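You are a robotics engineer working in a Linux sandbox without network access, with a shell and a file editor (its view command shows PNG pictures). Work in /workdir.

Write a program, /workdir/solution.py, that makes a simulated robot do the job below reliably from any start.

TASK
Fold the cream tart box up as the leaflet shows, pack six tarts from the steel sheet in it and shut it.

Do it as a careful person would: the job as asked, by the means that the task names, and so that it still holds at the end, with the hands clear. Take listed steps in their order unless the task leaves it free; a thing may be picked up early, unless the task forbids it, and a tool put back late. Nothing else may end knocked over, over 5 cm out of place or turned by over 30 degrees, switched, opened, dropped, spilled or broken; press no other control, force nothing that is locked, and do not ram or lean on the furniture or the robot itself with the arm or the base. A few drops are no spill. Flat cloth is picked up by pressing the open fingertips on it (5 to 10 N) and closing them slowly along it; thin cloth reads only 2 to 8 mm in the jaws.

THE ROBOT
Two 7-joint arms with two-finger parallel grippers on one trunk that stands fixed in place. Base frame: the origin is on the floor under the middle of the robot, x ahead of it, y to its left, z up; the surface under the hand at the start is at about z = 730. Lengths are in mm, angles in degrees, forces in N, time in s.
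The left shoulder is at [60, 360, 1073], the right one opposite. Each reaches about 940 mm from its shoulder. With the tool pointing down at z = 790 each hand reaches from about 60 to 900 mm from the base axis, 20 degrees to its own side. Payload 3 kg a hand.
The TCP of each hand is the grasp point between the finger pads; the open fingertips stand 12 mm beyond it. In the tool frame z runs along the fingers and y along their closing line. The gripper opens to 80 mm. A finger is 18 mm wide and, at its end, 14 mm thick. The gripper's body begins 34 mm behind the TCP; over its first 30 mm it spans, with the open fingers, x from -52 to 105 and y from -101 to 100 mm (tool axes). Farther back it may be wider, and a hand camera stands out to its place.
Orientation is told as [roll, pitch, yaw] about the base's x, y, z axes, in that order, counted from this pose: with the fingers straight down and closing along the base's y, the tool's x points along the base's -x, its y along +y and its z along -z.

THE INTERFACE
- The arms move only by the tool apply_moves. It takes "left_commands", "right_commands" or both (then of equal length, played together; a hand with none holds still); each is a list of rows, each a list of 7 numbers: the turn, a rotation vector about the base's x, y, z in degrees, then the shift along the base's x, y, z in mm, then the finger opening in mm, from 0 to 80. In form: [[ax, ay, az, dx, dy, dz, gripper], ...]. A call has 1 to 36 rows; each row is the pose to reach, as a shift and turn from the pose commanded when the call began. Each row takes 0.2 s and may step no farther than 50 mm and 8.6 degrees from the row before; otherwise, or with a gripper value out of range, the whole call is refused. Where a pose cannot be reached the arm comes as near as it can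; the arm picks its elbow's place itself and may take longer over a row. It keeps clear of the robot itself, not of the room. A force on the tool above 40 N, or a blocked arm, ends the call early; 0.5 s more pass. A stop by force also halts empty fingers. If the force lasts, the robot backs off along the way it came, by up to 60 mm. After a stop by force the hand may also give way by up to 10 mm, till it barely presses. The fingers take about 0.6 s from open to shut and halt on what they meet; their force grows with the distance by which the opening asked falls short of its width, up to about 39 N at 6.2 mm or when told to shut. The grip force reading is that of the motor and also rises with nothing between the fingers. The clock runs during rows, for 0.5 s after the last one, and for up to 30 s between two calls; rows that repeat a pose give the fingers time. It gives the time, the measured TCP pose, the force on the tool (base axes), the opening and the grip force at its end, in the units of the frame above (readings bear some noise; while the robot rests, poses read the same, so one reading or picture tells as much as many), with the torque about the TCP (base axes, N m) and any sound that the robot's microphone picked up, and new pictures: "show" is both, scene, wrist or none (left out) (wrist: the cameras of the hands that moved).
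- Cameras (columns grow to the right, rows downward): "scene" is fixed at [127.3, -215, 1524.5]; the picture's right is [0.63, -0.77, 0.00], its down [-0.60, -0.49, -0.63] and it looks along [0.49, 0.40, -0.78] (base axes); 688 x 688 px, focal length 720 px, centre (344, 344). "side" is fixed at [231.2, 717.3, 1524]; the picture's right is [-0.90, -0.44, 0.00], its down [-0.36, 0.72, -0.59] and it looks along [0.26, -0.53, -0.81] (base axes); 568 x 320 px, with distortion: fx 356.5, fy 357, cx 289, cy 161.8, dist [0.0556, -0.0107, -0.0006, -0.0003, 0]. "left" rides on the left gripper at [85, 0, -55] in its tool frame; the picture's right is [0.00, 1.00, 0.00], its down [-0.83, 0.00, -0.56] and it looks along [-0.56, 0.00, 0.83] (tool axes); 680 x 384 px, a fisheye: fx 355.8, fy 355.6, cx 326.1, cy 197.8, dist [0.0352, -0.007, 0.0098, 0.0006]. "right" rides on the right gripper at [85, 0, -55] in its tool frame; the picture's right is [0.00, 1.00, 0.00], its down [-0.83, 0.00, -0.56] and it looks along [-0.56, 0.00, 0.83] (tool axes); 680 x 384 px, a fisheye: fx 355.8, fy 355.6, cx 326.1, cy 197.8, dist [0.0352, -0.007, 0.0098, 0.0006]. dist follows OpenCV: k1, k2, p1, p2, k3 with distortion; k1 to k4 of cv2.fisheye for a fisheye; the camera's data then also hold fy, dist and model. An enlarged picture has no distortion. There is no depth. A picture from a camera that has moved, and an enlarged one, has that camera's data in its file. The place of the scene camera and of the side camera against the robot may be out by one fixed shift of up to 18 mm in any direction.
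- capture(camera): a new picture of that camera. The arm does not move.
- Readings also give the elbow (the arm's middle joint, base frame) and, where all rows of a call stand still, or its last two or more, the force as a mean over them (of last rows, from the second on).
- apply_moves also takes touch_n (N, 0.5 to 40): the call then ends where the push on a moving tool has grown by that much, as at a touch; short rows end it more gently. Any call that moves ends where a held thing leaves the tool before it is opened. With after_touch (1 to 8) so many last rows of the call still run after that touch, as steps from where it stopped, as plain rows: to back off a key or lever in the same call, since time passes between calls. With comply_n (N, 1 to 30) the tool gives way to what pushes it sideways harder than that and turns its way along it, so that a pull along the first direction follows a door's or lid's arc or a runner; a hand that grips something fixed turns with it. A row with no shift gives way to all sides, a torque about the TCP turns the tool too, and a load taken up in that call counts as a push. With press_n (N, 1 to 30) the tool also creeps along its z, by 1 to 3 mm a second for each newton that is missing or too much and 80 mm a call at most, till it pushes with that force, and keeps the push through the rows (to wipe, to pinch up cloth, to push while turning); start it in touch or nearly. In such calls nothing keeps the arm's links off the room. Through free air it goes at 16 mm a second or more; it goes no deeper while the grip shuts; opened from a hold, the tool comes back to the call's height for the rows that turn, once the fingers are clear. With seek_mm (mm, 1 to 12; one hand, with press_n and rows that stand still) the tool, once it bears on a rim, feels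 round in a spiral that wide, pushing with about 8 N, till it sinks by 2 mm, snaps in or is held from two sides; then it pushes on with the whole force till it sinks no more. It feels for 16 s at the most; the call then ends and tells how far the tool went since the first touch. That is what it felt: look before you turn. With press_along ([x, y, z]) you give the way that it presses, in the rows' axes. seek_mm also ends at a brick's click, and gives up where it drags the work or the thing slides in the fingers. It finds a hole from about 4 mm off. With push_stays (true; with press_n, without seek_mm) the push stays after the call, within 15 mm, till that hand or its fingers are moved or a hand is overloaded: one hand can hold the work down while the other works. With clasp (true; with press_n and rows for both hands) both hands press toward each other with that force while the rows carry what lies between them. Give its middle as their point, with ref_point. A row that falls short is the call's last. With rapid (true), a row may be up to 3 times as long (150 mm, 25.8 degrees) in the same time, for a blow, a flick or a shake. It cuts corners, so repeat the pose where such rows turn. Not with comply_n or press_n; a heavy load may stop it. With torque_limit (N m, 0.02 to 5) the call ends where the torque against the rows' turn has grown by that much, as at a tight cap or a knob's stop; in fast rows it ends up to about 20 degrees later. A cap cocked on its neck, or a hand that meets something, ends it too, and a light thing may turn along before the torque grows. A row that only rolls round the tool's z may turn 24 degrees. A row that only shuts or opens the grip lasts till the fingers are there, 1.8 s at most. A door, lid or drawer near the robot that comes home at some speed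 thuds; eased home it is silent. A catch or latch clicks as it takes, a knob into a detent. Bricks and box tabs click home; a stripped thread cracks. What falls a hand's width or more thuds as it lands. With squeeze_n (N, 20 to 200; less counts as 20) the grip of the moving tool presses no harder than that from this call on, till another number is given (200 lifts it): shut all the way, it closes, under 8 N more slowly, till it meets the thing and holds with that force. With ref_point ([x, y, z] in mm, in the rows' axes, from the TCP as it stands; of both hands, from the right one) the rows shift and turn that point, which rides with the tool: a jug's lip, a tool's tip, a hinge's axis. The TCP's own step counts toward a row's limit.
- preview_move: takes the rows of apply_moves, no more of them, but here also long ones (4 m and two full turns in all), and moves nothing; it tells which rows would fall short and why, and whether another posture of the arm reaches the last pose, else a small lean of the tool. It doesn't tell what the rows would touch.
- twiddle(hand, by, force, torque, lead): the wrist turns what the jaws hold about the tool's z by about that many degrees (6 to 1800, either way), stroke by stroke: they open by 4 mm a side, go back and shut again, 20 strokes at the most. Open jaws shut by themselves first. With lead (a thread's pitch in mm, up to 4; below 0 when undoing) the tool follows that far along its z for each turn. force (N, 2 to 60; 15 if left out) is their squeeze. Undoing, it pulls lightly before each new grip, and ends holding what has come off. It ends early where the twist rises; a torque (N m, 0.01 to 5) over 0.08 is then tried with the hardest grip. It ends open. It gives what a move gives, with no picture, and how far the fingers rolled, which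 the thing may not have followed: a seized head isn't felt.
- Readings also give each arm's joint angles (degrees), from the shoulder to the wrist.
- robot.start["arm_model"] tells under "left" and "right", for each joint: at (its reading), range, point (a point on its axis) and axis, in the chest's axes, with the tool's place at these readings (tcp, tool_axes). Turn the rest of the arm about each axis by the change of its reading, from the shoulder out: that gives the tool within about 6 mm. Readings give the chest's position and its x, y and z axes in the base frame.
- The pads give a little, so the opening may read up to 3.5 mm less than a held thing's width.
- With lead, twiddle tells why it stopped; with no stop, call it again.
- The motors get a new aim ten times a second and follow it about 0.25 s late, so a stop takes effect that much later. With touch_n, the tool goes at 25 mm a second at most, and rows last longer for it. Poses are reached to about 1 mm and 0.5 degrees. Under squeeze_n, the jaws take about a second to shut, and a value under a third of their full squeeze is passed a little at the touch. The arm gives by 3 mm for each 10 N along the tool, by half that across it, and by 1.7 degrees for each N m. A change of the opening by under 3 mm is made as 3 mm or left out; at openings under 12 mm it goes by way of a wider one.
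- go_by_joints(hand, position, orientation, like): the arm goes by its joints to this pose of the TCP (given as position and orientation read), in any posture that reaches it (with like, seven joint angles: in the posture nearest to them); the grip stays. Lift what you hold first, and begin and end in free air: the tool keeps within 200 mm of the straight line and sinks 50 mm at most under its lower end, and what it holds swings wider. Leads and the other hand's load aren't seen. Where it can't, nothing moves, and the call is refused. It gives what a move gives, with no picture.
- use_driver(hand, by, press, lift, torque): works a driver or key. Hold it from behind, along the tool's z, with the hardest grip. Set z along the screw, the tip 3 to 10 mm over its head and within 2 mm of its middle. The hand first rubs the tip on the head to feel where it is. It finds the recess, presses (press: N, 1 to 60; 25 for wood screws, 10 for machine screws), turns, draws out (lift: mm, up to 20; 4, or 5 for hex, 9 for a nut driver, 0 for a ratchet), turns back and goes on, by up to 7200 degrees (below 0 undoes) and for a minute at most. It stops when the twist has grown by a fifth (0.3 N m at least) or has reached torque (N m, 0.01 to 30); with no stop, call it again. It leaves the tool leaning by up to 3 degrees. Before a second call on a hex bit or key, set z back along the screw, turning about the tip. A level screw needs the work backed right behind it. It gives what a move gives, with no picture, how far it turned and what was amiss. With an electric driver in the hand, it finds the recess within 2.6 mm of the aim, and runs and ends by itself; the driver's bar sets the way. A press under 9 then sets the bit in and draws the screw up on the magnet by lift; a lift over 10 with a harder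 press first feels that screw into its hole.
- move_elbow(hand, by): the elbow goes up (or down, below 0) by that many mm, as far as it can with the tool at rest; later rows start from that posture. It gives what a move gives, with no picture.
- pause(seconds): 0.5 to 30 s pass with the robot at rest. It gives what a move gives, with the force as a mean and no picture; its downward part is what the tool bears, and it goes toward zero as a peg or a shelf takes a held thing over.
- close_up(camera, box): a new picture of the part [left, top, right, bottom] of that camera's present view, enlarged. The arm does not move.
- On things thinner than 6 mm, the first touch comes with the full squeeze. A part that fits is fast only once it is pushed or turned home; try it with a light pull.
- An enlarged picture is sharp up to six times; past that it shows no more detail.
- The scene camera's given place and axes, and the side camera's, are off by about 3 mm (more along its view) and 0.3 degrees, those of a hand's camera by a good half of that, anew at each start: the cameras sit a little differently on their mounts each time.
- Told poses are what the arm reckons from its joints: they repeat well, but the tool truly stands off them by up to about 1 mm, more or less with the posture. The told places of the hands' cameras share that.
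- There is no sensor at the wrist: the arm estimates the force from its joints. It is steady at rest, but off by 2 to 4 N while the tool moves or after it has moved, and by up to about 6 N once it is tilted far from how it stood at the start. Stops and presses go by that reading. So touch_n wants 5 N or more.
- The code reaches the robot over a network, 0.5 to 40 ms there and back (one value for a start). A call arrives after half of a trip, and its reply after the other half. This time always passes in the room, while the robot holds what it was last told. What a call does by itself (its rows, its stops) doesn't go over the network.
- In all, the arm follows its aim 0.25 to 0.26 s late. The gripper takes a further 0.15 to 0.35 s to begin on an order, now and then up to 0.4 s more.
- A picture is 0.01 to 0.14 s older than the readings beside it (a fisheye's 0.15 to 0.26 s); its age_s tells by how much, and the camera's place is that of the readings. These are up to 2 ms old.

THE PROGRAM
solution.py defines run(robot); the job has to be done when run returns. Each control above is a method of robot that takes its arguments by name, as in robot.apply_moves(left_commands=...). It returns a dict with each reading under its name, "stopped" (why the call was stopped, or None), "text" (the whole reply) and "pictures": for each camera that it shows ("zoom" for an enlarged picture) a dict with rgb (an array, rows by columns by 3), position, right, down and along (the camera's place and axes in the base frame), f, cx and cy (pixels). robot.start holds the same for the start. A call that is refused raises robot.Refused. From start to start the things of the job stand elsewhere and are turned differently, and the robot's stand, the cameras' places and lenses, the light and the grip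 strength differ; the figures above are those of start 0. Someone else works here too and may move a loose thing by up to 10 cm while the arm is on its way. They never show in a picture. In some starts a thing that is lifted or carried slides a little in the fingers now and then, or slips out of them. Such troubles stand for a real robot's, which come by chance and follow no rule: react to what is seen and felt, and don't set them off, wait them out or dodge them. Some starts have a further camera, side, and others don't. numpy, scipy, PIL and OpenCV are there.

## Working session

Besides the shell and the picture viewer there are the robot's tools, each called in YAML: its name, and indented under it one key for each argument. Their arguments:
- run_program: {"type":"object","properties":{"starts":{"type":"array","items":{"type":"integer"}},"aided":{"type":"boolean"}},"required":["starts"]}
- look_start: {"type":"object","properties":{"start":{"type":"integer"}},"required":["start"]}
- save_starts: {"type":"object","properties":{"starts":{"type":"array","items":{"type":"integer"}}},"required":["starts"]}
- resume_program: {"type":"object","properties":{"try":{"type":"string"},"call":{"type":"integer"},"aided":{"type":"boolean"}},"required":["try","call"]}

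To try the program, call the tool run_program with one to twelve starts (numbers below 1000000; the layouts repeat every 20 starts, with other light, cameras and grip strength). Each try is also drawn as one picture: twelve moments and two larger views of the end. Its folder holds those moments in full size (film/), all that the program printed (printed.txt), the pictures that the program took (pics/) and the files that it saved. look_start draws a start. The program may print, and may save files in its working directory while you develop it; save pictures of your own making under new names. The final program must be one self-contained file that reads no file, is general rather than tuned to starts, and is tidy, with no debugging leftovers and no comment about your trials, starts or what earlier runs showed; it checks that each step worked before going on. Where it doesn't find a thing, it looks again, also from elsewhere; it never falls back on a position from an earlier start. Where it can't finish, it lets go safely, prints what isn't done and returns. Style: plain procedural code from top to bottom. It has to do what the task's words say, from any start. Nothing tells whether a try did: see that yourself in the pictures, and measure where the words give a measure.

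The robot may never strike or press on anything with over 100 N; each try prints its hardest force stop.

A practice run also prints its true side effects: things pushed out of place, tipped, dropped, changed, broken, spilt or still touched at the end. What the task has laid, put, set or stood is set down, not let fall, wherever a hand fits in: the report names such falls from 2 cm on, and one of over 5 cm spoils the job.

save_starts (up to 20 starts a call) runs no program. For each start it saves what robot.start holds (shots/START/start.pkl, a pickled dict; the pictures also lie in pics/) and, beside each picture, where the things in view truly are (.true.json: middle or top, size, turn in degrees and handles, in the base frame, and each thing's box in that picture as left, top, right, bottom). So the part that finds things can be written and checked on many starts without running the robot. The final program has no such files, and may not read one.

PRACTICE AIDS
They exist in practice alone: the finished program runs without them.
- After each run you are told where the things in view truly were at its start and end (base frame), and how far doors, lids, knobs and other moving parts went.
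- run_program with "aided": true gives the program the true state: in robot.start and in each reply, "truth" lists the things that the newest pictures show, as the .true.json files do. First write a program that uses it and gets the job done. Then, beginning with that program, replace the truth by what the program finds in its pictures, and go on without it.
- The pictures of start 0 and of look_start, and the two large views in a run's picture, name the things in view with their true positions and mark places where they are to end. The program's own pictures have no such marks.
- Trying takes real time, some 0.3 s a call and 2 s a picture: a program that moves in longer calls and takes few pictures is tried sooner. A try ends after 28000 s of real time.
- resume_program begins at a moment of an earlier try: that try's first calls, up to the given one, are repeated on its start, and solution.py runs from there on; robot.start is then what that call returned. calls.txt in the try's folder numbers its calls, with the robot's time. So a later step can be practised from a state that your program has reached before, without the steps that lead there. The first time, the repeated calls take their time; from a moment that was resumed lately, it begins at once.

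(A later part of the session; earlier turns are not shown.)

```bash
cd /workdir; cat src/b_vision.py src/c_plan.py
```

```text
# ---------------------------------------------------------------- the box as hinged panels

def band(half_width, y0, y1):
    return [(-half_width, y0), (half_width, y0), (half_width, y1), (-half_width, y1)]


def blank_panels():
    """Each panel of the flat blank: its parent, a point of its crease, the way out from it, its outline."""
    panels = {
        'base': (None, (0, 0), X, band(91.5, -76.5, 76.5)),
        'front wall': ('base', (0, -76.5), -Y, band(92.8, -121.7, -76.5)),
        'wall top': ('front wall', (0, -121.7), -Y, band(88.5, -128.4, -121.7)),
        'inner wall': ('wall top', (0, -128.4), -Y, [(-88.5, -128.4), (88.5, -128.4), (85.7, -170.2), (-85.7, -170.2)]),
        'back wall': ('base', (0, 76.5), Y, band(91.5, 76.5, 121.5)),
        'lid': ('back wall', (0, 121.5), Y, band(87.5, 121.5, 264.5)),
        'tuck': ('lid', (0, 264.5), Y, [(-82.2, 264.5), (82.2, 264.5), (70.5, 301.2), (-70.5, 301.2)]),
    }
    for hand, s in SIDE.items():
        def mirrored(outline):
            return [(s * x, y) for x, y in outline]
        side = hand + ' side'
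        panels[side] = ('base', (s * 91.5, 0), s * X, mirrored([(91.5, -73.5), (136.4, -73.5), (136.4, 73.5), (91.5, 73.5)]))
        panels[hand + ' back ear'] = (side, (0, 73.5), Y, mirrored(
            [(94.8, 73.5), (134.4, 73.5), (134.4, 106), (124, 126.1), (94.8, 126.1)]))
        panels[hand + ' front ear'] = (side, (0, -73.5), -Y, mirrored(
            [(94.8, -73.5), (134.4, -73.5), (134.4, -111), (123.5, -130.6), (94.8, -130.6)]))
        panels[hand + ' wing'] = ('lid', (s * 86.6, 0), s * X, mirrored(
            [(86.6, 127), (98, 133), (108, 142), (117, 155), (123.7, 169), (123.7, 244), (86.6, 258.5)]))
        panels[hand + ' tab'] = ('inner wall', (0, -170.2), -Y, mirrored([(33, -170.2), (67, -170.2), (66, -173.1), (34, -173.1)]))
    return panels


PANELS = blank_panels()
SLABS = {name: np.array([(x, y, z) for z in (0, CARD) for x, y in panel[3]]) for name, panel in PANELS.items()}
PLACE = ['x', 'y', 'yaw']


def panel_frames(box):
    """For each panel, the turn and shift that take it from the flat blank into the base frame."""
    frames = {None: (rot(Z, box['yaw']), np.array([box['x'], box['y'], TABLE]))}
    for name, (parent, crease, out, _) in PANELS.items():
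        turn, shift = frames[parent]
        if box.get(name):
            pivot = np.array([*crease, CARD / 2])
            fold = rot([out[1], -out[0], 0], box[name])
            turn, shift = turn @ fold, shift + turn @ (pivot - fold @ pivot)
        frames[name] = turn, shift
    return frames


def panel_corners(box):
    frames = panel_frames(box)
    return {name: slab @ frames[name][0].T + frames[name][1] for name, slab in SLABS.items()}


# ---------------------------------------------------------------- pictures

FOCAL = 356.0
SIZE = (920, 520)
CENTRE = np.array(SIZE) / 2
CARD_WARMTH = 0.45


def straightened(picture):
    """A fisheye picture as a pinhole camera would take it, and where it has content."""
    u, v = np.meshgrid((np.arange(SIZE[0]) - CENTRE[0]) / FOCAL, (np.arange(SIZE[1]) - CENTRE[1]) / FOCAL)
    radius = np.hypot(u, v) + 1e-9
    angle = np.arctan(radius)
    scale = angle * np.polyval([*picture['dist'][3::-1], 1], angle ** 2) / radius
    column = (picture['cx'] + picture['f'] * u * scale).astype(np.float32)
    row = (picture['cy'] + picture['fy'] * v * scale).astype(np.float32)
    height, width = picture['rgb'].shape[:2]
    image = cv2.remap(picture['rgb'].astype(np.float32), column, row, cv2.INTER_LINEAR)
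    return image, (column > 1) & (row > 1) & (column < width - 2) & (row < height - 2)


def view_of(hand, picture):
    """A picture as warmth: 0 on the mat, about 0.6 on grey, 1 on card and over 2 on pastry."""
    image, seen = straightened(picture)
    red, _, blue = cv2.split(cv2.GaussianBlur(image, (0, 0), 0.7) + 3)
    ratio = np.log(red / blue)
    lit = np.sort(ratio[seen & (blue > 45)])
    bluest = lit[len(lit) // 50]
    level = float(np.median(lit[lit < bluest + 0.1]))
    if hand not in S['mat'] or level < S['mat'][hand] + 0.06:
        S['mat'][hand] = level
    level = S['mat'][hand]
    warmth = np.where(seen & (red + blue > 30), (ratio - level) / CARD_WARMTH, 0.6).astype(np.float32)
    return {'hand': hand, 'warmth': warmth, 'seen': seen, 'bright': red + blue,
            'blueness': blue - red * np.float32(np.exp(-level - CARD_WARMTH)),
            'mat': warmth < 0.3, 'card': (warmth > 0.85) & (warmth < 1.6),
            'position': np.array(picture['position'], float),
            'axes': np.array([picture['right'], picture['down'], picture['along']], float).T}


def snap(hand):
    return view_of(hand, S['robot'].capture(camera=hand)['pictures'][hand])


def camera(view, mount=None):
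    """Place and axes of a view's camera, corrected for how it sits on its mount."""
    mount = S['mount'][view['hand']] if mount is None else mount
    return (view['position'] + view['axes'] @ mount[:3],
            view['axes'] @ Rotation.from_rotvec(np.radians(mount[3:6])).as_matrix())


def project(place, points):
    local = (points - place[0]) @ place[1]
    return CENTRE + FOCAL * local[..., :2] / np.maximum(local[..., 2:], 15)


def sample(image, pixels, outside):
    pixels = np.clip(pixels, -9, 9999).astype(np.float32)
    return cv2.remap(image, pixels[..., 0], pixels[..., 1], cv2.INTER_LINEAR, borderValue=outside)


def filled(polygons, size):
    mask = np.zeros(size[::-1], np.uint8)
    for polygon in polygons:
        cv2.fillConvexPoly(mask, cv2.convexHull(np.round(polygon * 8).astype(np.int32)), 1, shift=3)
    return mask


# ---------------------------------------------------------------- fitting the box to pictures

def outline_points(view, box):
    """Points of the model's outer outline in a view: their panels, flat places, pixels and outward normals."""
    place = camera(view)
    pixels = {name: project(place, corners) for name, corners in panel_corners(box).items()}
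    covered = filled(pixels.values(), SIZE).astype(np.float32)
    frames = panel_frames(box)
    owners, flat, spots, normals = [], [], [], []
    for index, (name, corners) in enumerate(pixels.items()):
        hull = cv2.convexHull(corners.astype(np.float32), returnPoints=False)[:, 0]
        for i, j in zip(hull, np.roll(hull, -1)):
            along = corners[j] - corners[i]
            count = int(min(np.linalg.norm(along), 900) / 5)
            if count:
                points = SLABS[name][i] + (np.arange(count)[:, None] + 0.5) / count * (SLABS[name][j] - SLABS[name][i])
                normal = unit([along[1], -along[0]])
                owners += [index] * count
                flat.append(points)
                spots.append(project(place, points @ frames[name][0].T + frames[name][1]))
                normals += [normal * np.sign(normal @ (corners[i] - corners.mean(0)))] * count
    if not owners:
        return np.zeros(0, int), np.zeros((0, 3)), np.zeros((0, 2)), np.zeros((0, 2))
    flat, spots, normals = np.vstack(flat), np.vstack(spots), np.array(normals)
    beyond = spots[:, None] + normals[:, None] * np.array([2.0, 4.0, 6.0])[:, None]
    keep = (sample(covered, beyond, 1).max(1) < 0.5) & (sample(view['seen'].astype(np.float32), beyond, 0).min(1) > 0.9)
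    return np.array(owners)[keep], flat[keep], spots[keep], normals[keep]


def edge_matches(view, box, reach):
    """For each outline point, the nearest place along its normal where card gives way to mat."""
    owners, flat, spots, normals = outline_points(view, box)
    if not len(owners):
        return owners, flat, spots, normals
    steps = np.arange(-reach - 4, reach + 4.1, 0.5)
    pixels = spots[:, None] + normals[:, None] * steps[:, None]
    warmth, blueness = sample(view['warmth'], pixels, 0.6), sample(view['blueness'], pixels, 0)
    k = np.arange(8, len(steps) - 9)
    half = (blueness[:, k + 6] + blueness[:, k + 8]) / 4
    inside = np.maximum(warmth[:, k - 5], warmth[:, k - 8])
    crossing = ((blueness[:, k] < half) & (blueness[:, k + 1] >= half) & (inside > 0.8) & (inside < 1.7)
                & (warmth[:, k + 6] < 0.35) & (warmth[:, k + 8] < 0.3))
    best = np.where(crossing, abs(steps[k]), np.inf).argmin(1)
    rows = np.arange(len(best))
    low, high = blueness[rows, k[best]], blueness[rows, k[best] + 1]
    offset = steps[k[best]] + 0.5 * (half[rows, best] - low) / np.maximum(high - low, 1e-3)
    found = crossing[rows, best]
    return owners[found], flat[found], (spots + normals * offset[:, None])[found], normals[found]


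def edge_errors(box, views, matches, mounts):
    frames = panel_frames(box)
    turns = np.array([frames[name][0] for name in PANELS])
    shifts = np.array([frames[name][1] for name in PANELS])
    errors = []
    for view, (owners, flat, edges, normals) in zip(views, matches):
        mount = mounts[view['hand']]
        pixels = project(camera(view, mount), np.einsum('nij,nj->ni', turns[owners], flat) + shifts[owners])
        errors.append(((edges - pixels) * normals).sum(1) - mount[6])
    return np.concatenate(errors)


def fit(views, box, hinges=(), reaches=(16, 8, 4, 3)):
    """The box's place and the named hinge angles that suit the outlines best.

    Also gives the number of outline points that agree and how far the place may be off, in mm.
    """
    names = PLACE + list(hinges)
    first = np.array([box.get(name, 0.0) for name in names], float)
    leeway = np.array([15, 15, 8] + [12] * len(hinges), float)
    bound = np.array([200, 200, 60] + [14] * len(hinges), float)
    values = first
    for reach in reaches:
        matches = [edge_matches(view, {**box, **dict(zip(names, values))}, reach) for view in views]

        def misfit(v):
            return np.r_[edge_errors({**box, **dict(zip(names, v))}, views, matches, S['mount']), (v - first) / leeway]

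        result = least_squares(misfit, values, bounds=(first - bound, first + bound), loss='cauchy', f_scale=reach / 4, max_nfev=12)
        values = result.x
    spread = np.sqrt(abs(np.diag(np.linalg.pinv(result.jac.T @ result.jac))))
    agreeing = int((abs(result.fun[:-len(names)]) < 1.5).sum())
    return {**box, **dict(zip(names, values.tolist()))}, agreeing, float(np.linalg.norm(spread[:3] * [1, 1, 2.5]))


def calibrate(views, box):
    """Find the mounts of both hand cameras together with the place of the flat blank."""
    leeway = np.tile([2, 2, 2, 0.25, 0.25, 0.25, 1], 2)
    values = np.r_[[box[name] for name in PLACE], S['mount']['left'], S['mount']['right']]
    for reach in (8, 4, 3):
        matches = [edge_matches(view, box, reach) for view in views]

        def misfit(v):
            mounts = {'left': v[3:10], 'right': v[10:]}
            return np.r_[edge_errors(dict(zip(PLACE, v)), views, matches, mounts), 3 * v[3:] / leeway]

        values = least_squares(misfit, values, loss='soft_l1', f_scale=reach / 4, max_nfev=12).x
        box = dict(zip(PLACE, values.tolist()))
        S['mount'] = {'left': values[3:10], 'right': values[10:]}
    return box


# ---------------------------------------------------------------- the table from above

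CELL = 4.0
GRID = np.stack(np.meshgrid(np.arange(100, 1100, CELL), np.arange(-480, 1000, CELL), indexing='ij'), -1)


def from_above(view, key, places=GRID, height=0.0, outside=0.0):
    points = np.concatenate([places, np.full(places.shape[:-1] + (1,), TABLE + height)], -1)
    place = camera(view)
    ahead = (points - place[0]) @ place[1][:, 2] > 15
    return np.where(ahead, sample(view[key].astype(np.float32), project(place, points), outside), outside)


def correlate(image, kernel):
    return cv2.filter2D(image.astype(np.float32), -1, kernel.astype(np.float32), borderType=cv2.BORDER_CONSTANT)


def search(views, box, yaws):
    """The place where the box's shadow on the table covers most card and has most mat around it."""
    maps = [(from_above(view, 'card'), from_above(view, 'mat')) for view in views]
    best = (-np.inf, box)
    for yaw in yaws:
        corners = panel_corners({**box, 'yaw': yaw}).values()
        score = 0
        for view, (card, mat) in zip(views, maps):
            eye = camera(view)[0]
            shadows = [eye + (c - eye) * (eye[2] - TABLE) / np.maximum(eye[2] - c[:, 2:], 40) for c in corners]
            shape = filled([((s[:, :2] - [box['x'], box['y']]) / CELL + 90)[:, ::-1] for s in shadows], (181, 181))
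            ring = cv2.dilate(shape, np.ones((7, 7), np.uint8)) - shape
            score = score + correlate(card, shape - 3.0 * ring) + correlate(mat, 3.0 * ring - 2.0 * shape)
        if score.max() > best[0]:
            x, y = GRID[np.unravel_index(score.argmax(), score.shape)]
            best = score.max(), {**box, 'x': x, 'y': y, 'yaw': float(yaw)}
    return best[1]


def over_table(view, pixels):
    """Whether pixels look at the table rather than past its edge, where the floor may have the colour of card."""
    eye, axes = camera(view)
    rays = (pixels - CENTRE) / FOCAL @ axes.T[:2] + axes[:, 2]
    return eye[0] + rays[..., 0] * (TABLE - eye[2]) / np.minimum(rays[..., 2], -1e-3) > S.get('edge', 0) + 12


def contradiction(views, box):
    """The share of the model's outline that the pictures clearly show to be elsewhere."""
    wrong = right = 0
    for view in views:
        _, _, spots, normals = outline_points(view, box)
        if len(spots):
            inner, outer = sample(view['warmth'], spots[:, None] + normals[:, None] * [[-4], [4]], 0.6).T
            wrong += ((inner < 0.3) | ((outer > 0.95) & (outer < 1.5) & over_table(view, spots))).sum()
            right += ((inner > 0.8) & (outer < 0.3)).sum()
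    return wrong / max(wrong + right, 1)


def scan_hinges(views, box, choices):
    """Of several sets of hinge angles, the first that covers about as much card and as little mat as any."""
    pixels = np.indices(SIZE).T
    worth = [(view['card'] & over_table(view, pixels)) - 2.0 * view['mat'] for view in views]
    scores = []
    for choice in choices:
        corners = panel_corners({**box, **choice}).values()
        scores.append(sum((filled([project(camera(view), c) for c in corners], SIZE) * w).sum()
                          for view, w in zip(views, worth)))
    return {**box, **choices[int(np.argmax(np.array(scores) > max(scores) - 150))]}


def find_tarts(view, height=22.5):
    """The middles of the round pastry tops in a view. Tops that touch are told apart by their cores."""
    places = view['position'][:2] - 400 + np.indices((800, 800)).transpose(1, 2, 0)
    pastry = (from_above(view, 'warmth', places, height) > 1.75).astype(np.uint8)
    pastry = cv2.morphologyEx(pastry, cv2.MORPH_CLOSE, np.ones((3, 3), np.uint8))
    outlines = cv2.findContours(pastry, cv2.RETR_LIST, cv2.CHAIN_APPROX_NONE)[0]
    cv2.drawContours(pastry, [outline for outline in outlines if cv2.contourArea(outline) < 300], -1, 1, cv2.FILLED)
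    cores = (cv2.distanceTransform(pastry, cv2.DIST_L2, 5) > 13).astype(np.uint8)
    points, tarts = places[pastry > 0], []
    for core in cv2.findContours(cores, cv2.RETR_EXTERNAL, cv2.CHAIN_APPROX_NONE)[0]:
        (column, row), radius = cv2.minEnclosingCircle(core)
        distances = np.linalg.norm(points - places[round(row), round(column)], axis=1)
        if 3 < radius < 14 and (distances < 19).sum() > 960 and (abs(distances - 27) < 2).sum() < 380:
            tarts.append(points[distances < 24].mean(0))
    return tarts


def mat_map(views):
    """Where the mat shows from above in any of the views."""
    mat = np.max([from_above(view, 'mat') for view in views], 0) > 0.9
    return cv2.morphologyEx(mat.astype(np.uint8), cv2.MORPH_OPEN, np.ones((3, 3), np.uint8)) > 0


def find_bounds(views):
    """Find the table's near edge, the wall to the left and the mat's end to the right."""
    mat = mat_map(views)
    columns, rows = mat.sum(0) > 25, mat.sum(1) > 25
    if not columns.any() or not rows.any():
        raise Trouble('the mat is not in view')
    S['edge'] = np.percentile(GRID[mat.argmax(0)[columns], 0, 0], 25) - CELL / 2
    S['mat end'] = np.percentile(GRID[0, mat.argmax(1)[rows], 1], 20)
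    S['wall'] = max(620, np.percentile(GRID[0, -1 - mat[:, ::-1].argmax(1)[rows], 1], 80))


def find_leaflet(views):
    """Find the leaflet's foot as a long straight gap in the mat."""
    mat = mat_map(views)
    blank = filled([((c[:, :2] - GRID[0, 0]) / CELL)[:, ::-1] for c in panel_corners(S['box']).values()], mat.shape[::-1])
    known = cv2.dilate(blank, np.ones((3, 3), np.uint8)) > 0
    known |= sheet_distance(np.dstack([GRID, np.full(mat.shape, TABLE)])) < 4
    seen = np.max([from_above(view, 'seen') for view in views], 0) > 0.9
    evidence = np.where(mat | known, 1.0, -1.0 * seen) * (GRID[..., 0] > S['edge'] + 150)
    offsets = (np.indices((141, 141)).transpose(1, 2, 0) - 70) * CELL
    best = -np.inf
    for yaw in np.arange(-40, 41, 2.0):
        depth, across = offsets @ [cos(yaw), sin(yaw)], abs(offsets @ [-sin(yaw), cos(yaw)])
        stand = (depth > 0) & (depth < 40) & (across < 210)
        around = (depth > -40) & (depth < 40) & (across < 250) & ~stand
        score = correlate(evidence, around - 1.5 * stand)
        if score.max() > best:
            best = score.max()
            S['leaflet'] = (*GRID[np.unravel_index(score.argmax(), score.shape)], yaw)


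# ---------------------------------------------------------------- where there is room to work

HAND_BODY = np.array([(x, y, -34) for x in (-32, 32) for y in (-101, 0, 101)]
                     + [(105, -18, -40), (105, 18, -40), (-52, 0, -40)], float)
STAND_FRONT, STAND_TOP = 165.0, 740.0
UPPER_ARM, FOREARM, FOREARM_BEND, WRIST_OFFSET = 326.6, 392.8, 12.1, 88.0
BALL_RADII = np.array([42, 33, 53, 55, 55, 60, 64, 64])
SHOULDER_BALLS = (((0, 0, 0), 100), ((15, 85, 0), 80))
TILTS = (0, 26)
ORIGIN = {'x': 0.0, 'y': 0.0, 'yaw': 0.0}


def leaflet_distance(points):
    x, y, yaw = S['leaflet']
    dx, dy, height = points[..., 0] - x, points[..., 1] - y, points[..., 2] - TABLE
    depth, across = dx * cos(yaw) + dy * sin(yaw), dy * cos(yaw) - dx * sin(yaw)
    return np.maximum(np.maximum(height * sin(20) - depth * cos(20), abs(across) - 210), height - 265)


def sheet_distance(points):
    (x, y), (length, width), yaw = S['sheet']
    dx, dy = points[..., 0] - x, points[..., 1] - y
    along, across = dx * cos(yaw) + dy * sin(yaw), dy * cos(yaw) - dx * sin(yaw)
    return np.maximum(np.maximum(abs(along) - length / 2, abs(across) - width / 2) - 46, (points[..., 2] - TABLE - S['sheet top']) * 3)


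def clearance(points):
    """How far sets of points keep from the leaflet, the sheet with its tarts and the wall."""
    return np.minimum(np.minimum(leaflet_distance(points), sheet_distance(points)), S['wall'] - points[..., 1]).min(-1)


def placed(points, places):
    """Points of the box frame in the base frame, for each of many places (x, y, yaw) of the box."""
    points = np.asarray(points, np.float32)
    x, y, yaw = np.asarray(places, np.float32).T[..., None]
    c, s = cos(yaw), sin(yaw)
    return np.stack(np.broadcast_arrays(x + points[:, 0] * c - points[:, 1] * s,
                                        y + points[:, 0] * s + points[:, 1] * c, points[:, 2] + TABLE), -1)


def box_margin(places):
    """Room around the box as it is folded now, with its base well on the table."""
    corners = np.vstack(list(panel_corners({**S['box'], **ORIGIN}).values()))
    hull = cv2.convexHull(corners[:, :2].astype(np.float32))[:, 0]
    rim = np.vstack([np.linspace(a, b, int(np.linalg.norm(b - a) / 60) + 1, endpoint=False)
                     for a, b in zip(hull, np.roll(hull, -1, 0))])
    points = placed(np.c_[rim, np.zeros(len(rim))], places)
    on_table = placed([(0, 0, 0), (0, 70, 0)], places)[..., 0].min(1) - S['edge'] - 35
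    return np.min([clearance(points), points[..., 0].min(1) - STAND_FRONT, on_table], 0)


def units(vectors):
    return vectors / np.linalg.norm(vectors, axis=-1, keepdims=True)


def dot(a, b):
    return (a * b).sum(-1, keepdims=True)


def arm_shape(hand, tcp, axes, tilt):
    """The arm at each of many hand poses, with its elbow up or tilted outward by an angle.

    Gives the elbow, balls that stand for forearm, wrist and hand, and how far the joints keep from their ends.
    """
    shoulder, down = S['shoulder'][hand], axes[..., 2]
    wrist = tcp + axes @ WRIST
    home = units(shoulder - wrist - down * dot(shoulder - wrist, down))
    swing = np.zeros((len(tcp), 1))
    for step in (45, 22.5, 11, 6, 3, 0):
        back = home * cos(swing) + np.cross(down, home) * sin(swing)
        end, right = wrist + WRIST_OFFSET * back, np.cross(back, down)
        span = np.linalg.norm(end - shoulder, axis=-1, keepdims=True)
        line = (end - shoulder) / span
        level = units(np.cross(Z, line))
        up = np.cross(line, level) * cos(tilt) + level * sin(tilt * SIDE[hand])
        bend = np.degrees(np.arccos(np.clip((span ** 2 + FOREARM ** 2 - UPPER_ARM ** 2) / (2 * span * FOREARM), -1, 1)))
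        forearm = up * sin(bend + FOREARM_BEND) - line * cos(bend + FOREARM_BEND)
        swing -= step * np.sign(dot(forearm, right))
    balls = [end + 86 * right, end + 86 * right + 70 * forearm, end - 15 * right, wrist - 36 * down, wrist + 64 * down,
             end + 230 * forearm, tcp + axes @ (25, 35, -67), tcp + axes @ (25, -35, -67)]
    twist = np.degrees(np.arctan2(dot(axes[..., 0], right), dot(axes[..., 0], back)))
    spare = [715 - span, np.hypot(*(end - shoulder).T[:2])[:, None] - 218, 80 - abs(swing),
             160 - abs(wrapped(twist * SIDE[hand] + 45))]
    return end + FOREARM * (up * sin(bend) - line * cos(bend)), np.stack(balls, 1), np.min(spare, 0)[:, 0]


def stance_margin(stance, places, tilt):
    """Room and reach for the arms, with their hands at poses of the box frame and the left elbow tilted."""
    margins, arms = [], []
    for hand, (tcp, axes, opening) in stance.items():
        fingers = [(0, side * (opening / 2 + 14), TIP[2]) for side in (-1, 1)]
        points = placed(tcp + np.vstack([fingers, HAND_BODY]) @ axes.T, places)
        frame = placed(np.vstack([tcp, tcp + axes.T]), places)
        elbow, balls, spare = arm_shape(hand, frame[:, 0], (frame[:, 1:] - frame[:, :1]).swapaxes(1, 2), tilt * (hand == 'left'))
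        arms.append(balls)
        margins += [clearance(points), np.maximum(points[..., 0] - STAND_FRONT, 3 * (points[..., 2] - STAND_TOP - 10)).min(1) - 20,
                    spare, S['wall'] - elbow[:, 1] - 80,
                    (np.minimum(leaflet_distance(balls), S['wall'] - balls[..., 1]) - BALL_RADII)[:, :6].min(1)]
        for offset, radius in SHOULDER_BALLS:
            centre = S['shoulder'][OTHER[hand]] + np.multiply(offset, (1, SIDE[hand], 1))
            margins.append((np.linalg.norm(balls - centre, axis=-1) - BALL_RADII).min(1) - radius)
        if (tcp + axes @ TIP)[2] < 5:
            margins.append(points[:, :2, 0].min(1) - S['edge'])
    if len(arms) == 2:
        apart = np.linalg.norm(arms[0][:, :, None] - arms[1][:, None], axis=-1) - BALL_RADII - BALL_RADII[:, None]
        margins.append(apart.min((1, 2)) - 15)
    return np.min(margins, 0)


def work_margin(stances, places, tilt=0):
    """The least room that the box and the arms have at each place. A stance gives a pose for one or both hands."""
    places = np.asarray(places)
    margins = box_margin(places)
    for stance in stances:
        hopeful = margins > max(min(margins.max(), 0) - 40, -100)
        if hopeful.any():
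            margins[hopeful] = np.minimum(margins[hopeful], stance_margin(stance, places[hopeful], tilt))
    return margins


def box_place():
    return np.array([S['box'][name] for name in PLACE])


def lattice(low, high, steps):
    return np.stack(np.meshgrid(*[np.arange(a, b + 1, s) for a, b, s in zip(low, high, steps)], indexing='ij'), -1)


def tilted_margins(stances, places):
    """Room for the stances at each tilt of the left elbow, where more than 20 mm counts no more and a tilt costs some."""
    return np.array([np.minimum(work_margin(stances, places, tilt), 20) - 0.35 * tilt for tilt in TILTS])


def step_margin(stances, yaws, places):
    """Room for a step with the box's turn in a range, away from places where the arms have fallen short."""
    places = np.asarray(places)
    shunned = [np.linalg.norm((places - place) * [1, 1, 3], axis=1) - 40 for place in S['shunned']]
    turn = 20 + 1.5 * np.minimum(places[:, 2] - yaws[0], yaws[1] - places[:, 2])
    return np.min([tilted_margins(stances, places).max(0), turn, *shunned], 0)


def best_place(stances, later, yaws):
    """A near place with room for the stances, if possible also for the later ones, and how much room that is."""
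    places = lattice((S['edge'] + 40, -40, yaws[0] - 10), (S['edge'] + 400, 400, yaws[1] + 10), (15, 15, 5)).reshape(-1, 3)
    for _ in range(2):
        margins = step_margin(stances, yaws, places)
        near_best = margins > margins.max() - 12
        places, margins = places[near_best], margins[near_best]
        worth = (margins + 0.4 * np.maximum(tilted_margins(later, places).max(0), -20)
                 - 0.02 * np.linalg.norm((places - box_place()) * [1, 1, 3], axis=1))
        place, margin = places[worth.argmax()], margins[worth.argmax()]
        places = place + lattice((-12, -12, -4), (12, 12, 4), (3, 3, 1)).reshape(-1, 3)
    return place, margin


def plan_path(goal, stances):
    """Closely spaced places from the box's own to the goal, along the way that has the most room."""
    start, steps = box_place(), np.array([10, 10, 4.0])
    low = np.minimum(start, goal) - [110, 110, 12]
    places = lattice(low, np.maximum(start, goal) + [110, 110, 12], steps)
    index = np.arange(places[..., 0].size).reshape(places.shape[:3])
    places = places.reshape(-1, 3)
    cost = 1 + (np.maximum(0, 22 - work_margin(stances, places)) / 6) ** 2
    sources, targets, weights = [], [], []
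    for step in list(np.ndindex(3, 3, 3))[:13]:
        step = np.array(step) - 1
        a = index[tuple(slice(max(0, -d), n - max(0, d)) for d, n in zip(step, index.shape))].ravel()
        b = index[tuple(slice(max(0, d), n - max(0, -d)) for d, n in zip(step, index.shape))].ravel()
        sources.append(a)
        targets.append(b)
        weights.append(np.linalg.norm(step) * (cost[a] + cost[b]))
    graph = csr_matrix((np.concatenate(weights), (np.concatenate(sources), np.concatenate(targets))), (len(places),) * 2)
    first, last = (index[tuple(np.round((p - low) / steps).astype(int))] for p in (start, goal))
    toward_goal = dijkstra(graph, directed=False, indices=last, return_predecessors=True)[1]
    nodes = [first]
    while nodes[-1] != last:
        nodes.append(toward_goal[nodes[-1]])
    path = np.vstack([start, places[nodes[1:-1]], goal])
    for _ in range(3):
        path[1:-1] = (path[:-2] + 2 * path[1:-1] + path[2:]) / 4
    return path
```

```bash
cd /workdir; cat src/d_look.py src/f_pack.py
```

```text
# ---------------------------------------------------------------- keeping track of the box

def parked(hand):
    return above(370, min(S.get('wall', 650) - 155, 600), 340, -90) if hand == 'left' else above(420, -170, 290, 90)


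def let_go():
    """Free both hands from whatever they touch and lift them clear. A pinning hand holds the card down till last."""
    for _ in range(3):
        pinning, S['pinning'] = S['pinning'], None
        ways = {}
        for hand in HANDS:
            position, axes, opening = S['aim'][hand]
            gap = S['reply'][hand + '_finger_gap']
            loose = position, axes, min(gap + 24, 80) if S['reply'][hand + '_finger_force'] > 1 else opening
            rise = max(0, 90 - tip_height(hand))
            ways[hand] = [loose] * 4 + [raised(loose, rise / 5), raised(loose, rise)]
        with suppress(Trouble):
            if pinning:
                move(pinning, [raised((*measured(pinning), 80), CARD - 3 - tip_height(pinning))], mm=2)
                move(OTHER[pinning], ways.pop(OTHER[pinning]), mm=15)
            return move_both(ways, mm=15)


def drawn_in(hand, pose, by=150):
    """A pose shifted toward the hand's own shoulder, as far as the arm can fold, but not close to the trunk."""
    home = (S['shoulder'][hand] - pose[0]) * [1, 1, 0]
    x, y, z = pose[0] + unit(home) * np.clip(np.linalg.norm(home) - 440, 0, by)
    return np.array([max(x, min(pose[0][0], 380)), y, z]), pose[1], pose[2]


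def draw_back(hand):
    """Raise an arm's elbow and take its hand to its parking place."""
    with suppress(S['robot'].Refused):
        S['reply'] = S['robot'].move_elbow(hand=hand, by=250)
    pose = S['aim'][hand]
    move(hand, [drawn_in(hand, pose) if hand == 'right' else raised(drawn_in(hand, pose, 30), max(0, 200 - tip_height(hand)))])
    go({hand: parked(hand)}, 280)
    set_posture(hand)


def lift_to(goals):
    """Bring hands to goals high over the table, one by one where they are in each other's way."""
    for order in ((), HANDS[::-1], HANDS, HANDS[::-1]):
        try:
            for hand in order:
                draw_back(hand)
            if max(tip_height(hand) for hand in HANDS) < 120:
                move('right', [drawn_in('right', S['aim']['right'])])
            go(goals, 280 if order else 200)
            break
        except Trouble as trouble:
            print('On lifting the hands:', trouble)
            let_go()
    else:
        raise Unfinished('the hands cannot be lifted clear')
    for hand in goals:
        set_posture(hand)


def overview():
    """A picture of the box from each hand, high on either side of it."""
    corners = np.vstack(list(panel_corners(S['box']).values()))
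    x, y, _ = (corners.min(0) + corners.max(0)) / 2
    x, y = np.clip(x, 380, 560), np.clip(y, 0, 340)
    lift_to({'left': above(x, y + 135, 280, -90), 'right': above(x, y - 135, 280, 90)})
    S['views'] = [snap(hand) for hand in HANDS]
    return S['views']


def distance_moved(a, b):
    return np.linalg.norm((to_world([(0, -100, 0), (0, 200, 0)], a) - to_world([(0, -100, 0), (0, 200, 0)], b)), axis=1).max()


def sprung_hinges(box):
    """The creases that have been bent and stand at whatever angle they have sprung back to."""
    walls = ['left side', 'right side', 'front wall', 'wall top', 'inner wall'] if box.get('inner wall', 0) < 90 else []
    return [name for name in walls + ['left wing', 'right wing', 'tuck', 'back wall', 'lid'] if box.get(name, 0) > 3]


def rated_fit(views, guess):
    """The box fitted from a guess: how well the pictures bear it out, whether that is enough, and the box."""
    box, agreeing, spread = fit(views, guess, sprung_hinges(guess), (10, 6, 4, 3))
    doubt = contradiction(views, box)
    return agreeing * (1 - 2 * doubt), agreeing > 60 and spread < 1.5 and doubt < 0.15, box


def locate(choices=({},)):
    """Look where the box is and, if a hand got to work on it, which set of hinge angles it has. Gives how far it has moved."""
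    before, choices = S['box'], choices if S['at work'] else [{}]
    for span in (0, 24, 60, 60):
        views = overview()
        expected = {**before, **choices[0]}
        found = search(views, expected, before['yaw'] + np.arange(-span, span + 1, 4)) if span else expected
        places = [before, fit(views, found)[0]]
        guesses = [scan_hinges(views, place, choices) for place in places]
        if span:
            guesses += [{**place, **choice} for place in places for choice in choices]
        _, enough, S['box'] = max((rated_fit(views, guess) for guess in guesses), key=lambda rating: rating[0])
        if enough:
            return distance_moved(before, S['box'])
        if not span:
            S['box'] = before
    raise Unfinished('the box cannot be made out')


def confirm_place():
    """Make sure from where the hands are that the box is still where it was seen."""
    views = [snap(hand) for hand in HANDS]
    box, _, spread = fit(views, S['box'], sprung_hinges(S['box']))
    doubted = S.pop('doubted', None)
    confirmed = doubted and distance_moved(doubted, S['box']) < 3
    if not confirmed and (distance_moved(box, S['box']) > 5 + 3 * min(spread, 4) or contradiction(views, box) > 0.35):
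        S['doubted'] = S['box']
        raise Trouble('the box seems to have moved')


def hover(stance, height=200, ahead=()):
    """Bring hands to poses just over the box; make sure that it has not moved and that the stances ahead can be reached.

    Of two hands the right one comes in low from its own side, under the left arm, whose elbow may be tilted out of its way.
    """
    S['at work'] = False
    goals = {hand: world(pose) for hand, pose in stance.items()}
    if len(goals) == 2:
        tilt = TILTS[tilted_margins(ahead, [box_place()]).argmax()]
        go({'left': raised(goals['left'], 65 if tilt else 0), 'right': drawn_in('right', goals['right'])}, height)
        if tilt:
            set_posture('left', tilt)
        height = 0
    go(goals, height)
    confirm_place()
    if ahead:
        check_reach(ahead)
    S['at work'] = True


def gather_tarts(views):
    """The tarts that the views show, each from the camera that is most nearly over it."""
    sightings = [(np.linalg.norm(tart - view['position'][:2]), tuple(tart)) for view in views for tart in find_tarts(view)]
    tarts = []
    for distance, tart in sorted(sightings):
        if distance < 420 and tart[1] > S['mat end'] - 15 and all(np.linalg.norm(other - tart) > 30 for other in tarts):
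            tarts.append(np.array(tart))
    return tarts


def survey():
    """Find the flat blank, the tarts and the bounds of the table, and calibrate the hand cameras on the blank."""
    for x, apart in ((480, 0), (400, -70), (540, 50)):
        lift_to({'left': above(x, 420 + apart, 290, -90), 'right': above(x, -150 - apart, 290, 90)})
        fresh = [snap(hand) for hand in HANDS]
        S['box'] = fit(fresh, search(fresh, ORIGIN, np.arange(-180, 180, 5)))[0]
        if contradiction(fresh, S['box']) < 0.3:
            break
    else:
        raise Unfinished('the blank is not to be seen')
    for _ in range(3):
        blank = overview()
        x, y, _ = to_world((0, 60, 0))
        x = np.clip(x - 70, 370, 480)
        lift_to({'left': above(x, min(y + 130, 480), 280, -10), 'right': above(x, y - 150, 280, 20)})
        blank += [snap(hand) for hand in HANDS]
        box = calibrate(blank, fit(blank, S['box'])[0])
        if contradiction(blank, box) < 0.1:
            break
        S['mount'] = {hand: np.zeros(7) for hand in HANDS}
        S['box'] = fit(blank[2:], search(blank[2:], box, box['yaw'] + np.arange(-40, 41, 4)))[0]
    S['box'] = box
    views = fresh + blank + [view_of(hand, S['robot'].start['pictures'][hand]) for hand in HANDS]
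    find_bounds(views)
    for x, y in ((420, -100), (560, -100), (480, 150)):
        if len(gather_tarts(views)) >= 6:
            break
        lift_to({'left': parked('left'), 'right': above(x, y, 280, 90)})
        views.append(snap('right'))
    tarts = gather_tarts(views)
    if len(tarts) < 4:
        raise Unfinished('the tarts are not to be seen')
    S['sheet'] = cv2.minAreaRect(np.float32(tarts))
    S['sheet top'] = 26
    find_leaflet(views)


# ---------------------------------------------------------------- moving the box

def on_card(x, y, camera_side):
    return at((x, y, CARD), leaning(camera_side), 14)


def on_side(hand, z=16, opening=None, y=20):
    """Astride the side wall that is nearer to the hand."""
    if opening is None:
        opening = 36 if S['box'].get(hand + ' side', 0) > 70 else 80
    return at((92 * SIDE[hand], y, z), leaning(Y * SIDE[hand]), opening)


SLIDE_GRIPS = [{'left': on_card(*left, left_side), 'right': on_card(*right, right_side)}
               for left, right in (((118, 100), (-118, -103)), ((118, 100), (-20, -150)), ((20, 200), (20, -150)),
                                   ((40, 100), (-118, -103)), ((-20, 100), (-20, -150)))
               for left_side in (X, Y) for right_side in (-X, -Y)]


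def along_path(pose, path):
    return [world(pose, dict(zip(PLACE, place))) for place in path]


def slide(goal):
    """Slide the flat blank to a place under the fingertips of both hands."""
    line = np.linspace(box_place(), goal, 6)
    grip = max(SLIDE_GRIPS, key=lambda g: min(work_margin([g], line).min(), 15))
    path = plan_path(goal, [grip])
    hover({hand: raised(pose, 70) for hand, pose in grip.items()})
    move_both({hand: [world(raised(pose, 4))] for hand, pose in grip.items()}, mm=15)
    move_both({hand: [world(raised(pose, -2.5))] for hand, pose in grip.items()}, mm=1.8)
    move_both({hand: along_path(raised(pose, -2.5), path) for hand, pose in grip.items()}, mm=6, degrees=1.2)
    S['box'] = {**S['box'], **dict(zip(PLACE, goal))}
    move_both({hand: [world(raised(pose, z)) for z in (4, 12, 80)] for hand, pose in grip.items()})


def pinch_side(hand, y=20):
    work(hand, [on_side(hand, y=y)], mm=15)
    work(hand, [on_side(hand, opening=0, y=y)] * 5, squeeze_n=25)
    if S['reply'][hand + '_finger_gap'] < 0.8:
        raise Trouble('the side wall is not between the fingers')


def release_side(hand, y=20):
    work(hand, [on_side(hand, opening=0, y=y)] + [on_side(hand, y=y)] * 4 + [on_side(hand, 90, y=y)], mm=20)


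def take_side(hand):
    lift_to({OTHER[hand]: parked(OTHER[hand])})
    hover({hand: on_side(hand, 75)})
    pinch_side(hand)


def straighten_side(hand):
    take_side(hand)
    release_side(hand)


def carry(goal, hands):
    """Take the box by a side wall and lead it over the table to a place."""
    line = np.linspace(box_place(), goal, 6)
    hand = max(hands, key=lambda h: stance_margin({h: on_side(h)}, line, 0).min())
    path = plan_path(goal, [{hand: on_side(hand)}])
    take_side(hand)
    move(hand, along_path(on_side(hand, 17.5, 0), path), mm=12, degrees=4)
    S['box'] = {**S['box'], **dict(zip(PLACE, goal))}
    release_side(hand)


def make_room(stances, later, yaws):
    """Move the box, if need be, to where the hands have room for their stances."""
    for attempt in range(5):
        room = step_margin(stances, yaws, [box_place()])[0] + 2 * attempt
        if room >= 5:
            return
        goal, best = best_place(stances, later, yaws)
        if room >= best - 5:
            return
        upright = [hand for hand in HANDS if S['box'].get(hand + ' side', 0) > 36]
        if upright:
            carry(goal, upright)
        else:
            slide(goal)
        locate()


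# ---------------------------------------------------------------- packing

TART_SPOTS = [(-47, 27, -45), (0, 27, 45), (47, 27, 45), (-47, -22, 45), (0, -22, 45), (47, -22, 45)]
TART_GRIP = 40


def over_spot(spot, z, opening=TART_GRIP):
    return at((spot[0], spot[1], z), rot(Z, spot[2]) @ leaning(-Y), opening)


def pack_stances():
    return [{'right': over_spot(spot, 7)} for spot in TART_SPOTS[::2] + TART_SPOTS[-1:]]


def in_box(tart):
    x, y, _ = to_box([*tart, TABLE])
    return abs(x) < 90 and abs(y) < 76


def look_at_tarts():
    """The tarts in the box and those outside it, looked for from further places while some are missing."""
    locate()
    views, (x, y), box = S['views'], S['sheet'][0], S['box']
    for pose in (above(x, y - 70, 250, 90), above(box['x'], box['y'], 220, 90), above(x - 30, y, 280, 0), above(x, y - 170, 280, 90)):
        lift_to({'left': parked('left'), 'right': pose})
        views.append(snap('right'))
        tarts = gather_tarts(views)
        if len(tarts) >= 6:
            break
    return [tart for tart in tarts if in_box(tart)], [tart for tart in tarts if not in_box(tart)]


def finger_outline(pose):
    tcp, axes, opening = pose
    corners = [(across, side * (opening / 2 + out), 0) for across in (-9, 0, 9) for side in (-1, 1) for out in (0, 14)]
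    return tcp + corners @ axes.T


def tart_distance(points, tarts):
    """How far points in the base frame keep from the rims of the tarts."""
    return min((np.linalg.norm(points[..., :2] - tart, axis=-1).min() for tart in tarts), default=999) - 21


def free_spot(inside):
    """A spot in the box, near a planned one if possible, where the tart and the fingers clear the walls and the tarts inside."""
    spots = lattice((-59, -36, -45), (59, 48, 45), (1, 1, 15)).reshape(-1, 3)
    fingers = placed(finger_outline(over_spot((0, 0, 0), 7, 45)), spots)[..., :2]
    room = ((83, 65) - abs(fingers - (0, 2))).min((1, 2))
    for tart in inside:
        room = np.min([room, np.linalg.norm(spots[:, :2] - tart, axis=1) - 42, np.linalg.norm(fingers - tart, axis=2).min(1) - 21], 0)
    astray = np.min([0.05 * np.linalg.norm(spots - spot, axis=1) + 0.3 * order for order, spot in enumerate(TART_SPOTS)], 0)
    best = np.argmax(np.minimum(room, 1.5) + 3 * np.minimum(room, 0) - astray)
    if room[best] < -2.5:
        raise Unfinished('there is no room for another tart')
    return spots[best]


def next_pick(tarts, wanted):
    """A tart near the box, and a turn of the hand near the wanted one that clears the leaflet, the box and the rest."""
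    def worth(choice):
        tart, yaw = choice
        tcp, axes, _ = pose = above(*tart, 9, yaw, 50)
        x, y, _ = to_box(finger_outline(pose)).T
        room = min(leaflet_distance(tcp + HAND_BODY @ axes.T).min() / 2, np.maximum(abs(x) - 98, -83 - y).min() / 2,
                   tart_distance(finger_outline(pose), [other for other in tarts if other is not tart]))
        return min(room, 8) - 0.02 * abs(yaw - wanted) + 0.07 * tart[1]

    return max(((tart, yaw) for tart in tarts for yaw in np.arange(-15, 166, 7.5)), key=worth)


def with_tart(poses, mm, **options):
    move('right', poses, mm=mm, soft=4, **options)


def shows_pastry(view, points):
    return sample(view['warmth'], project(camera(view), points), 0) > 1.6


def tart_is_held():
    """Whether the hand's camera sees pastry where the top of a held tart would be."""
    tcp, axes = measured('right')
    return shows_pastry(snap('right'), tcp + lattice((0, -14, 0), (14, 14, 0), (1, 1, 1))[:, :, 0] @ axes.T).mean() > 0.5


def check_tart():
    if not tart_is_held():
        raise Trouble('the tart has slipped')


def fingers_have_room(view, pose):
    """Whether no other tart lies under the open fingers. Beyond the mat colour does not tell: the wood there looks like pastry."""
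    tcp, axes, _ = pose
    under = lattice((-11, 26, -1.5), (11, 42, -1.5), (1, 1, 1)).reshape(-1, 3)
    under = tcp + np.vstack([under, under * (1, -1, 1)]) @ axes.T
    others = [tart for tart in find_tarts(view) if np.linalg.norm(tart - tcp[:2]) > 20]
    return (np.mean(shows_pastry(view, under[None]) & (under[:, 1] > S['mat end'] + 20)) < 0.01
            and tart_distance(finger_outline(opened(pose, 50)), others) > -1)


def pick_tart(tart, yaw):
    """Look at a tart from close by and take it so lightly that it keeps no dent. Gives the pose where it stood."""
    for _ in range(4):
        go({'right': above(*tart, 45, yaw, 50)}, 70)
        view = snap('right')
        nearest = min(find_tarts(view), key=lambda other: np.linalg.norm(other - tart), default=None)
        if nearest is None or in_box(nearest):
            raise Trouble('the tart is not where it was seen')
        off, tart = np.linalg.norm(nearest - tart), nearest
        if off < 7:
            break
    else:
        raise Trouble('the tart keeps moving')
    home = above(*tart, 9, yaw, TART_GRIP)
    if not fingers_have_room(view, home):
        raise Trouble('another tart lies in the way of the fingers')
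    move('right', [opened(raised(home, 24), 50), opened(home, 50)], mm=8)
    for _ in range(3):
        move('right', [opened(home, 50)], squeeze_n=200)
        with_tart([home], 8)
        pause(1.5)
        if TART_GRIP - 2 < S['reply']['right_finger_gap'] < TART_GRIP + 0.2:
            break
    return home


def set_down(pose):
    with_tart([raised(pose, 5), pose], 6)
    move('right', [opened(pose, 45)] * 2)
    move('right', [opened(raised(pose, 68), 45)], mm=15)


def pack_tart(tarts, spot):
    """Carry a tart low over the table and the front wall into the box, or put it back if the box has moved."""
    over = world(over_spot(spot, 58))
    home = pick_tart(*next_pick(tarts, yaw_of('right', over)))
    x, y, _ = to_box(home[0])
    ahead = world(at((np.clip(x, -60, 60), -125, 58), over_spot(spot, 7)[1], TART_GRIP))
    try:
        if y < -125:
            with_tart([raised(home, 28)], 6)
            with_tart([raised(ahead, -21), ahead], 20)
        else:
            with_tart([raised(home, 49)], 6)
        confirm_place()
        check_tart()
        with_tart([over], 15)
        confirm_place()
        for depth in (28, 40):
            check_tart()
            with_tart([raised(over, -depth)], 5, touch_n=8)
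    except Trouble:
        aim = S['aim']['right']
        with_tart([raised(aim, over[0][2] - aim[0][2])], 10)
        if tart_is_held():
            with_tart([raised(home, 49)], 15)
            set_down(home)
        raise
    set_down(raised(over, -51))


# ---------------------------------------------------------------- shutting

def under_lid(angle, overlap):
    """The fingers behind the lid's far end while it swings up, with the back wall lagging behind it."""
    wall, slope = np.interp(angle, [44, 98, 130], [33, 70, 90]), max(angle, 75)
    y = 76.5 + 45 * cos(wall) + 143 * cos(angle) + CARD / 2 * sin(angle) - overlap * cos(slope)
    z = 45 * sin(wall) + 143 * sin(angle) + CARD / 2 * (1 - cos(angle)) - overlap * sin(slope)
    return at((0, y, z), leaning(Y, 15), 60, TIP_FRONT)


def on_lid(ajar, lever, deeper=0, wall=90, lean=25):
    """The fingertips on top of the lid, at a distance from its crease, while it is ajar by an angle."""
    over = CARD / 2 + 9 * abs(sin(lean - ajar))
    y = 78.7 + 45 * cos(wall) - lever * cos(ajar) + over * sin(ajar)
    z = 1.4 + 45 * sin(wall) + lever * sin(ajar) + over * cos(ajar)
    return at((0, y, z - deeper), leaning(Y, lean), 60)


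def lid_way():
    """Poses that swing the lid over the box.

    A lid whose crease is bent already is pushed near that crease, so that its wings do not come down on the ears.
    """
    wall, fold = S['box'].get('back wall', 0), S['box'].get('lid', 0)
    if fold > 35:
        wall, fold = min(wall, 55), min(fold, 55)
        way = [on_lid(180 - a - fold, 14, 0, a, np.interp(a, [55, 90], [40, 25])) for a in np.linspace(wall, 90, 10)]
        return [(way[0][0] + 30 * Y, *way[0][1:])] + way + [on_lid(38, lever) for lever in range(20, 51, 6)]
    return ([under_lid(angle, np.interp(angle, [70, 100], [14, 20])) for angle in np.r_[28:101:4, 105:126:5]]
            + [on_lid(a, np.interp(a, [38, 52], [50, 112]), lean=np.interp(a, [38, 52], [25, 15])) for a in range(52, 37, -1)])


def on_front(y, z):
    return at((0, y, z), leaning(-Y, 35), 60)


def by_tuck(y, z, lean=20):
    return at((0, y, z), leaning(-Y, lean), 60, TIP_FRONT)


def shut_stances():
    return ([{'left': under_lid(angle, 14), 'right': on_front(-78, 43)} for angle in (28, 80, 125)]
            + [{'left': on_lid(38, 50), 'right': by_tuck(-105, 100)}, {'left': on_lid(12, 50), 'right': by_tuck(-58, 59)},
               {'left': on_lid(0, 50), 'right': at((0, -170, 110), leaning(-Y), 60)}])


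def shut_lid():
    """Swing the lid over, guide its tuck in behind the front wall and press it home."""
    way = lid_way()
    hover({'left': raised(way[0], 130), 'right': on_front(-78, 75)}, 220, shut_stances())
    work('right', [on_front(-78, 56)], mm=10)
    work('right', [on_front(-78, 43)], mm=1.5)
    work('left', way[:1], mm=25)
    work('left', way[1:], mm=15)
    work('right', [on_front(-90, 54), by_tuck(-105, 72, 25), by_tuck(-105, 100)], mm=8)
    work('left', [on_lid(ajar, 50) for ajar in range(36, 21, -2)])
    work('right', [by_tuck(-55 - 27 * cos(angle), 100 - 27 * sin(angle)) for angle in range(0, 91, 6)], mm=8)
    angles = range(21, 11, -1)
    move_both({'left': [world(on_lid(ajar, 50, 1)) for ajar in angles],
               'right': [world(by_tuck(np.interp(ajar, [12, 21], [-58, -55]), np.interp(ajar, [12, 21], [59, 72]))) for ajar in angles]})
    work('right', [by_tuck(-80, 62)], mm=4)
    work('right', [at((0, -170, 110), leaning(-Y), 60)], mm=20)
    work('left', [on_lid(ajar, 50, 3) for ajar in (10, 8, 6, 4, 2, 0)] + [on_lid(0, 50, 4)])
    pause(10)
    work('left', [on_lid(0, 50, -10)], mm=2)
    work('left', [on_lid(0, 50, -100)], mm=20)
```

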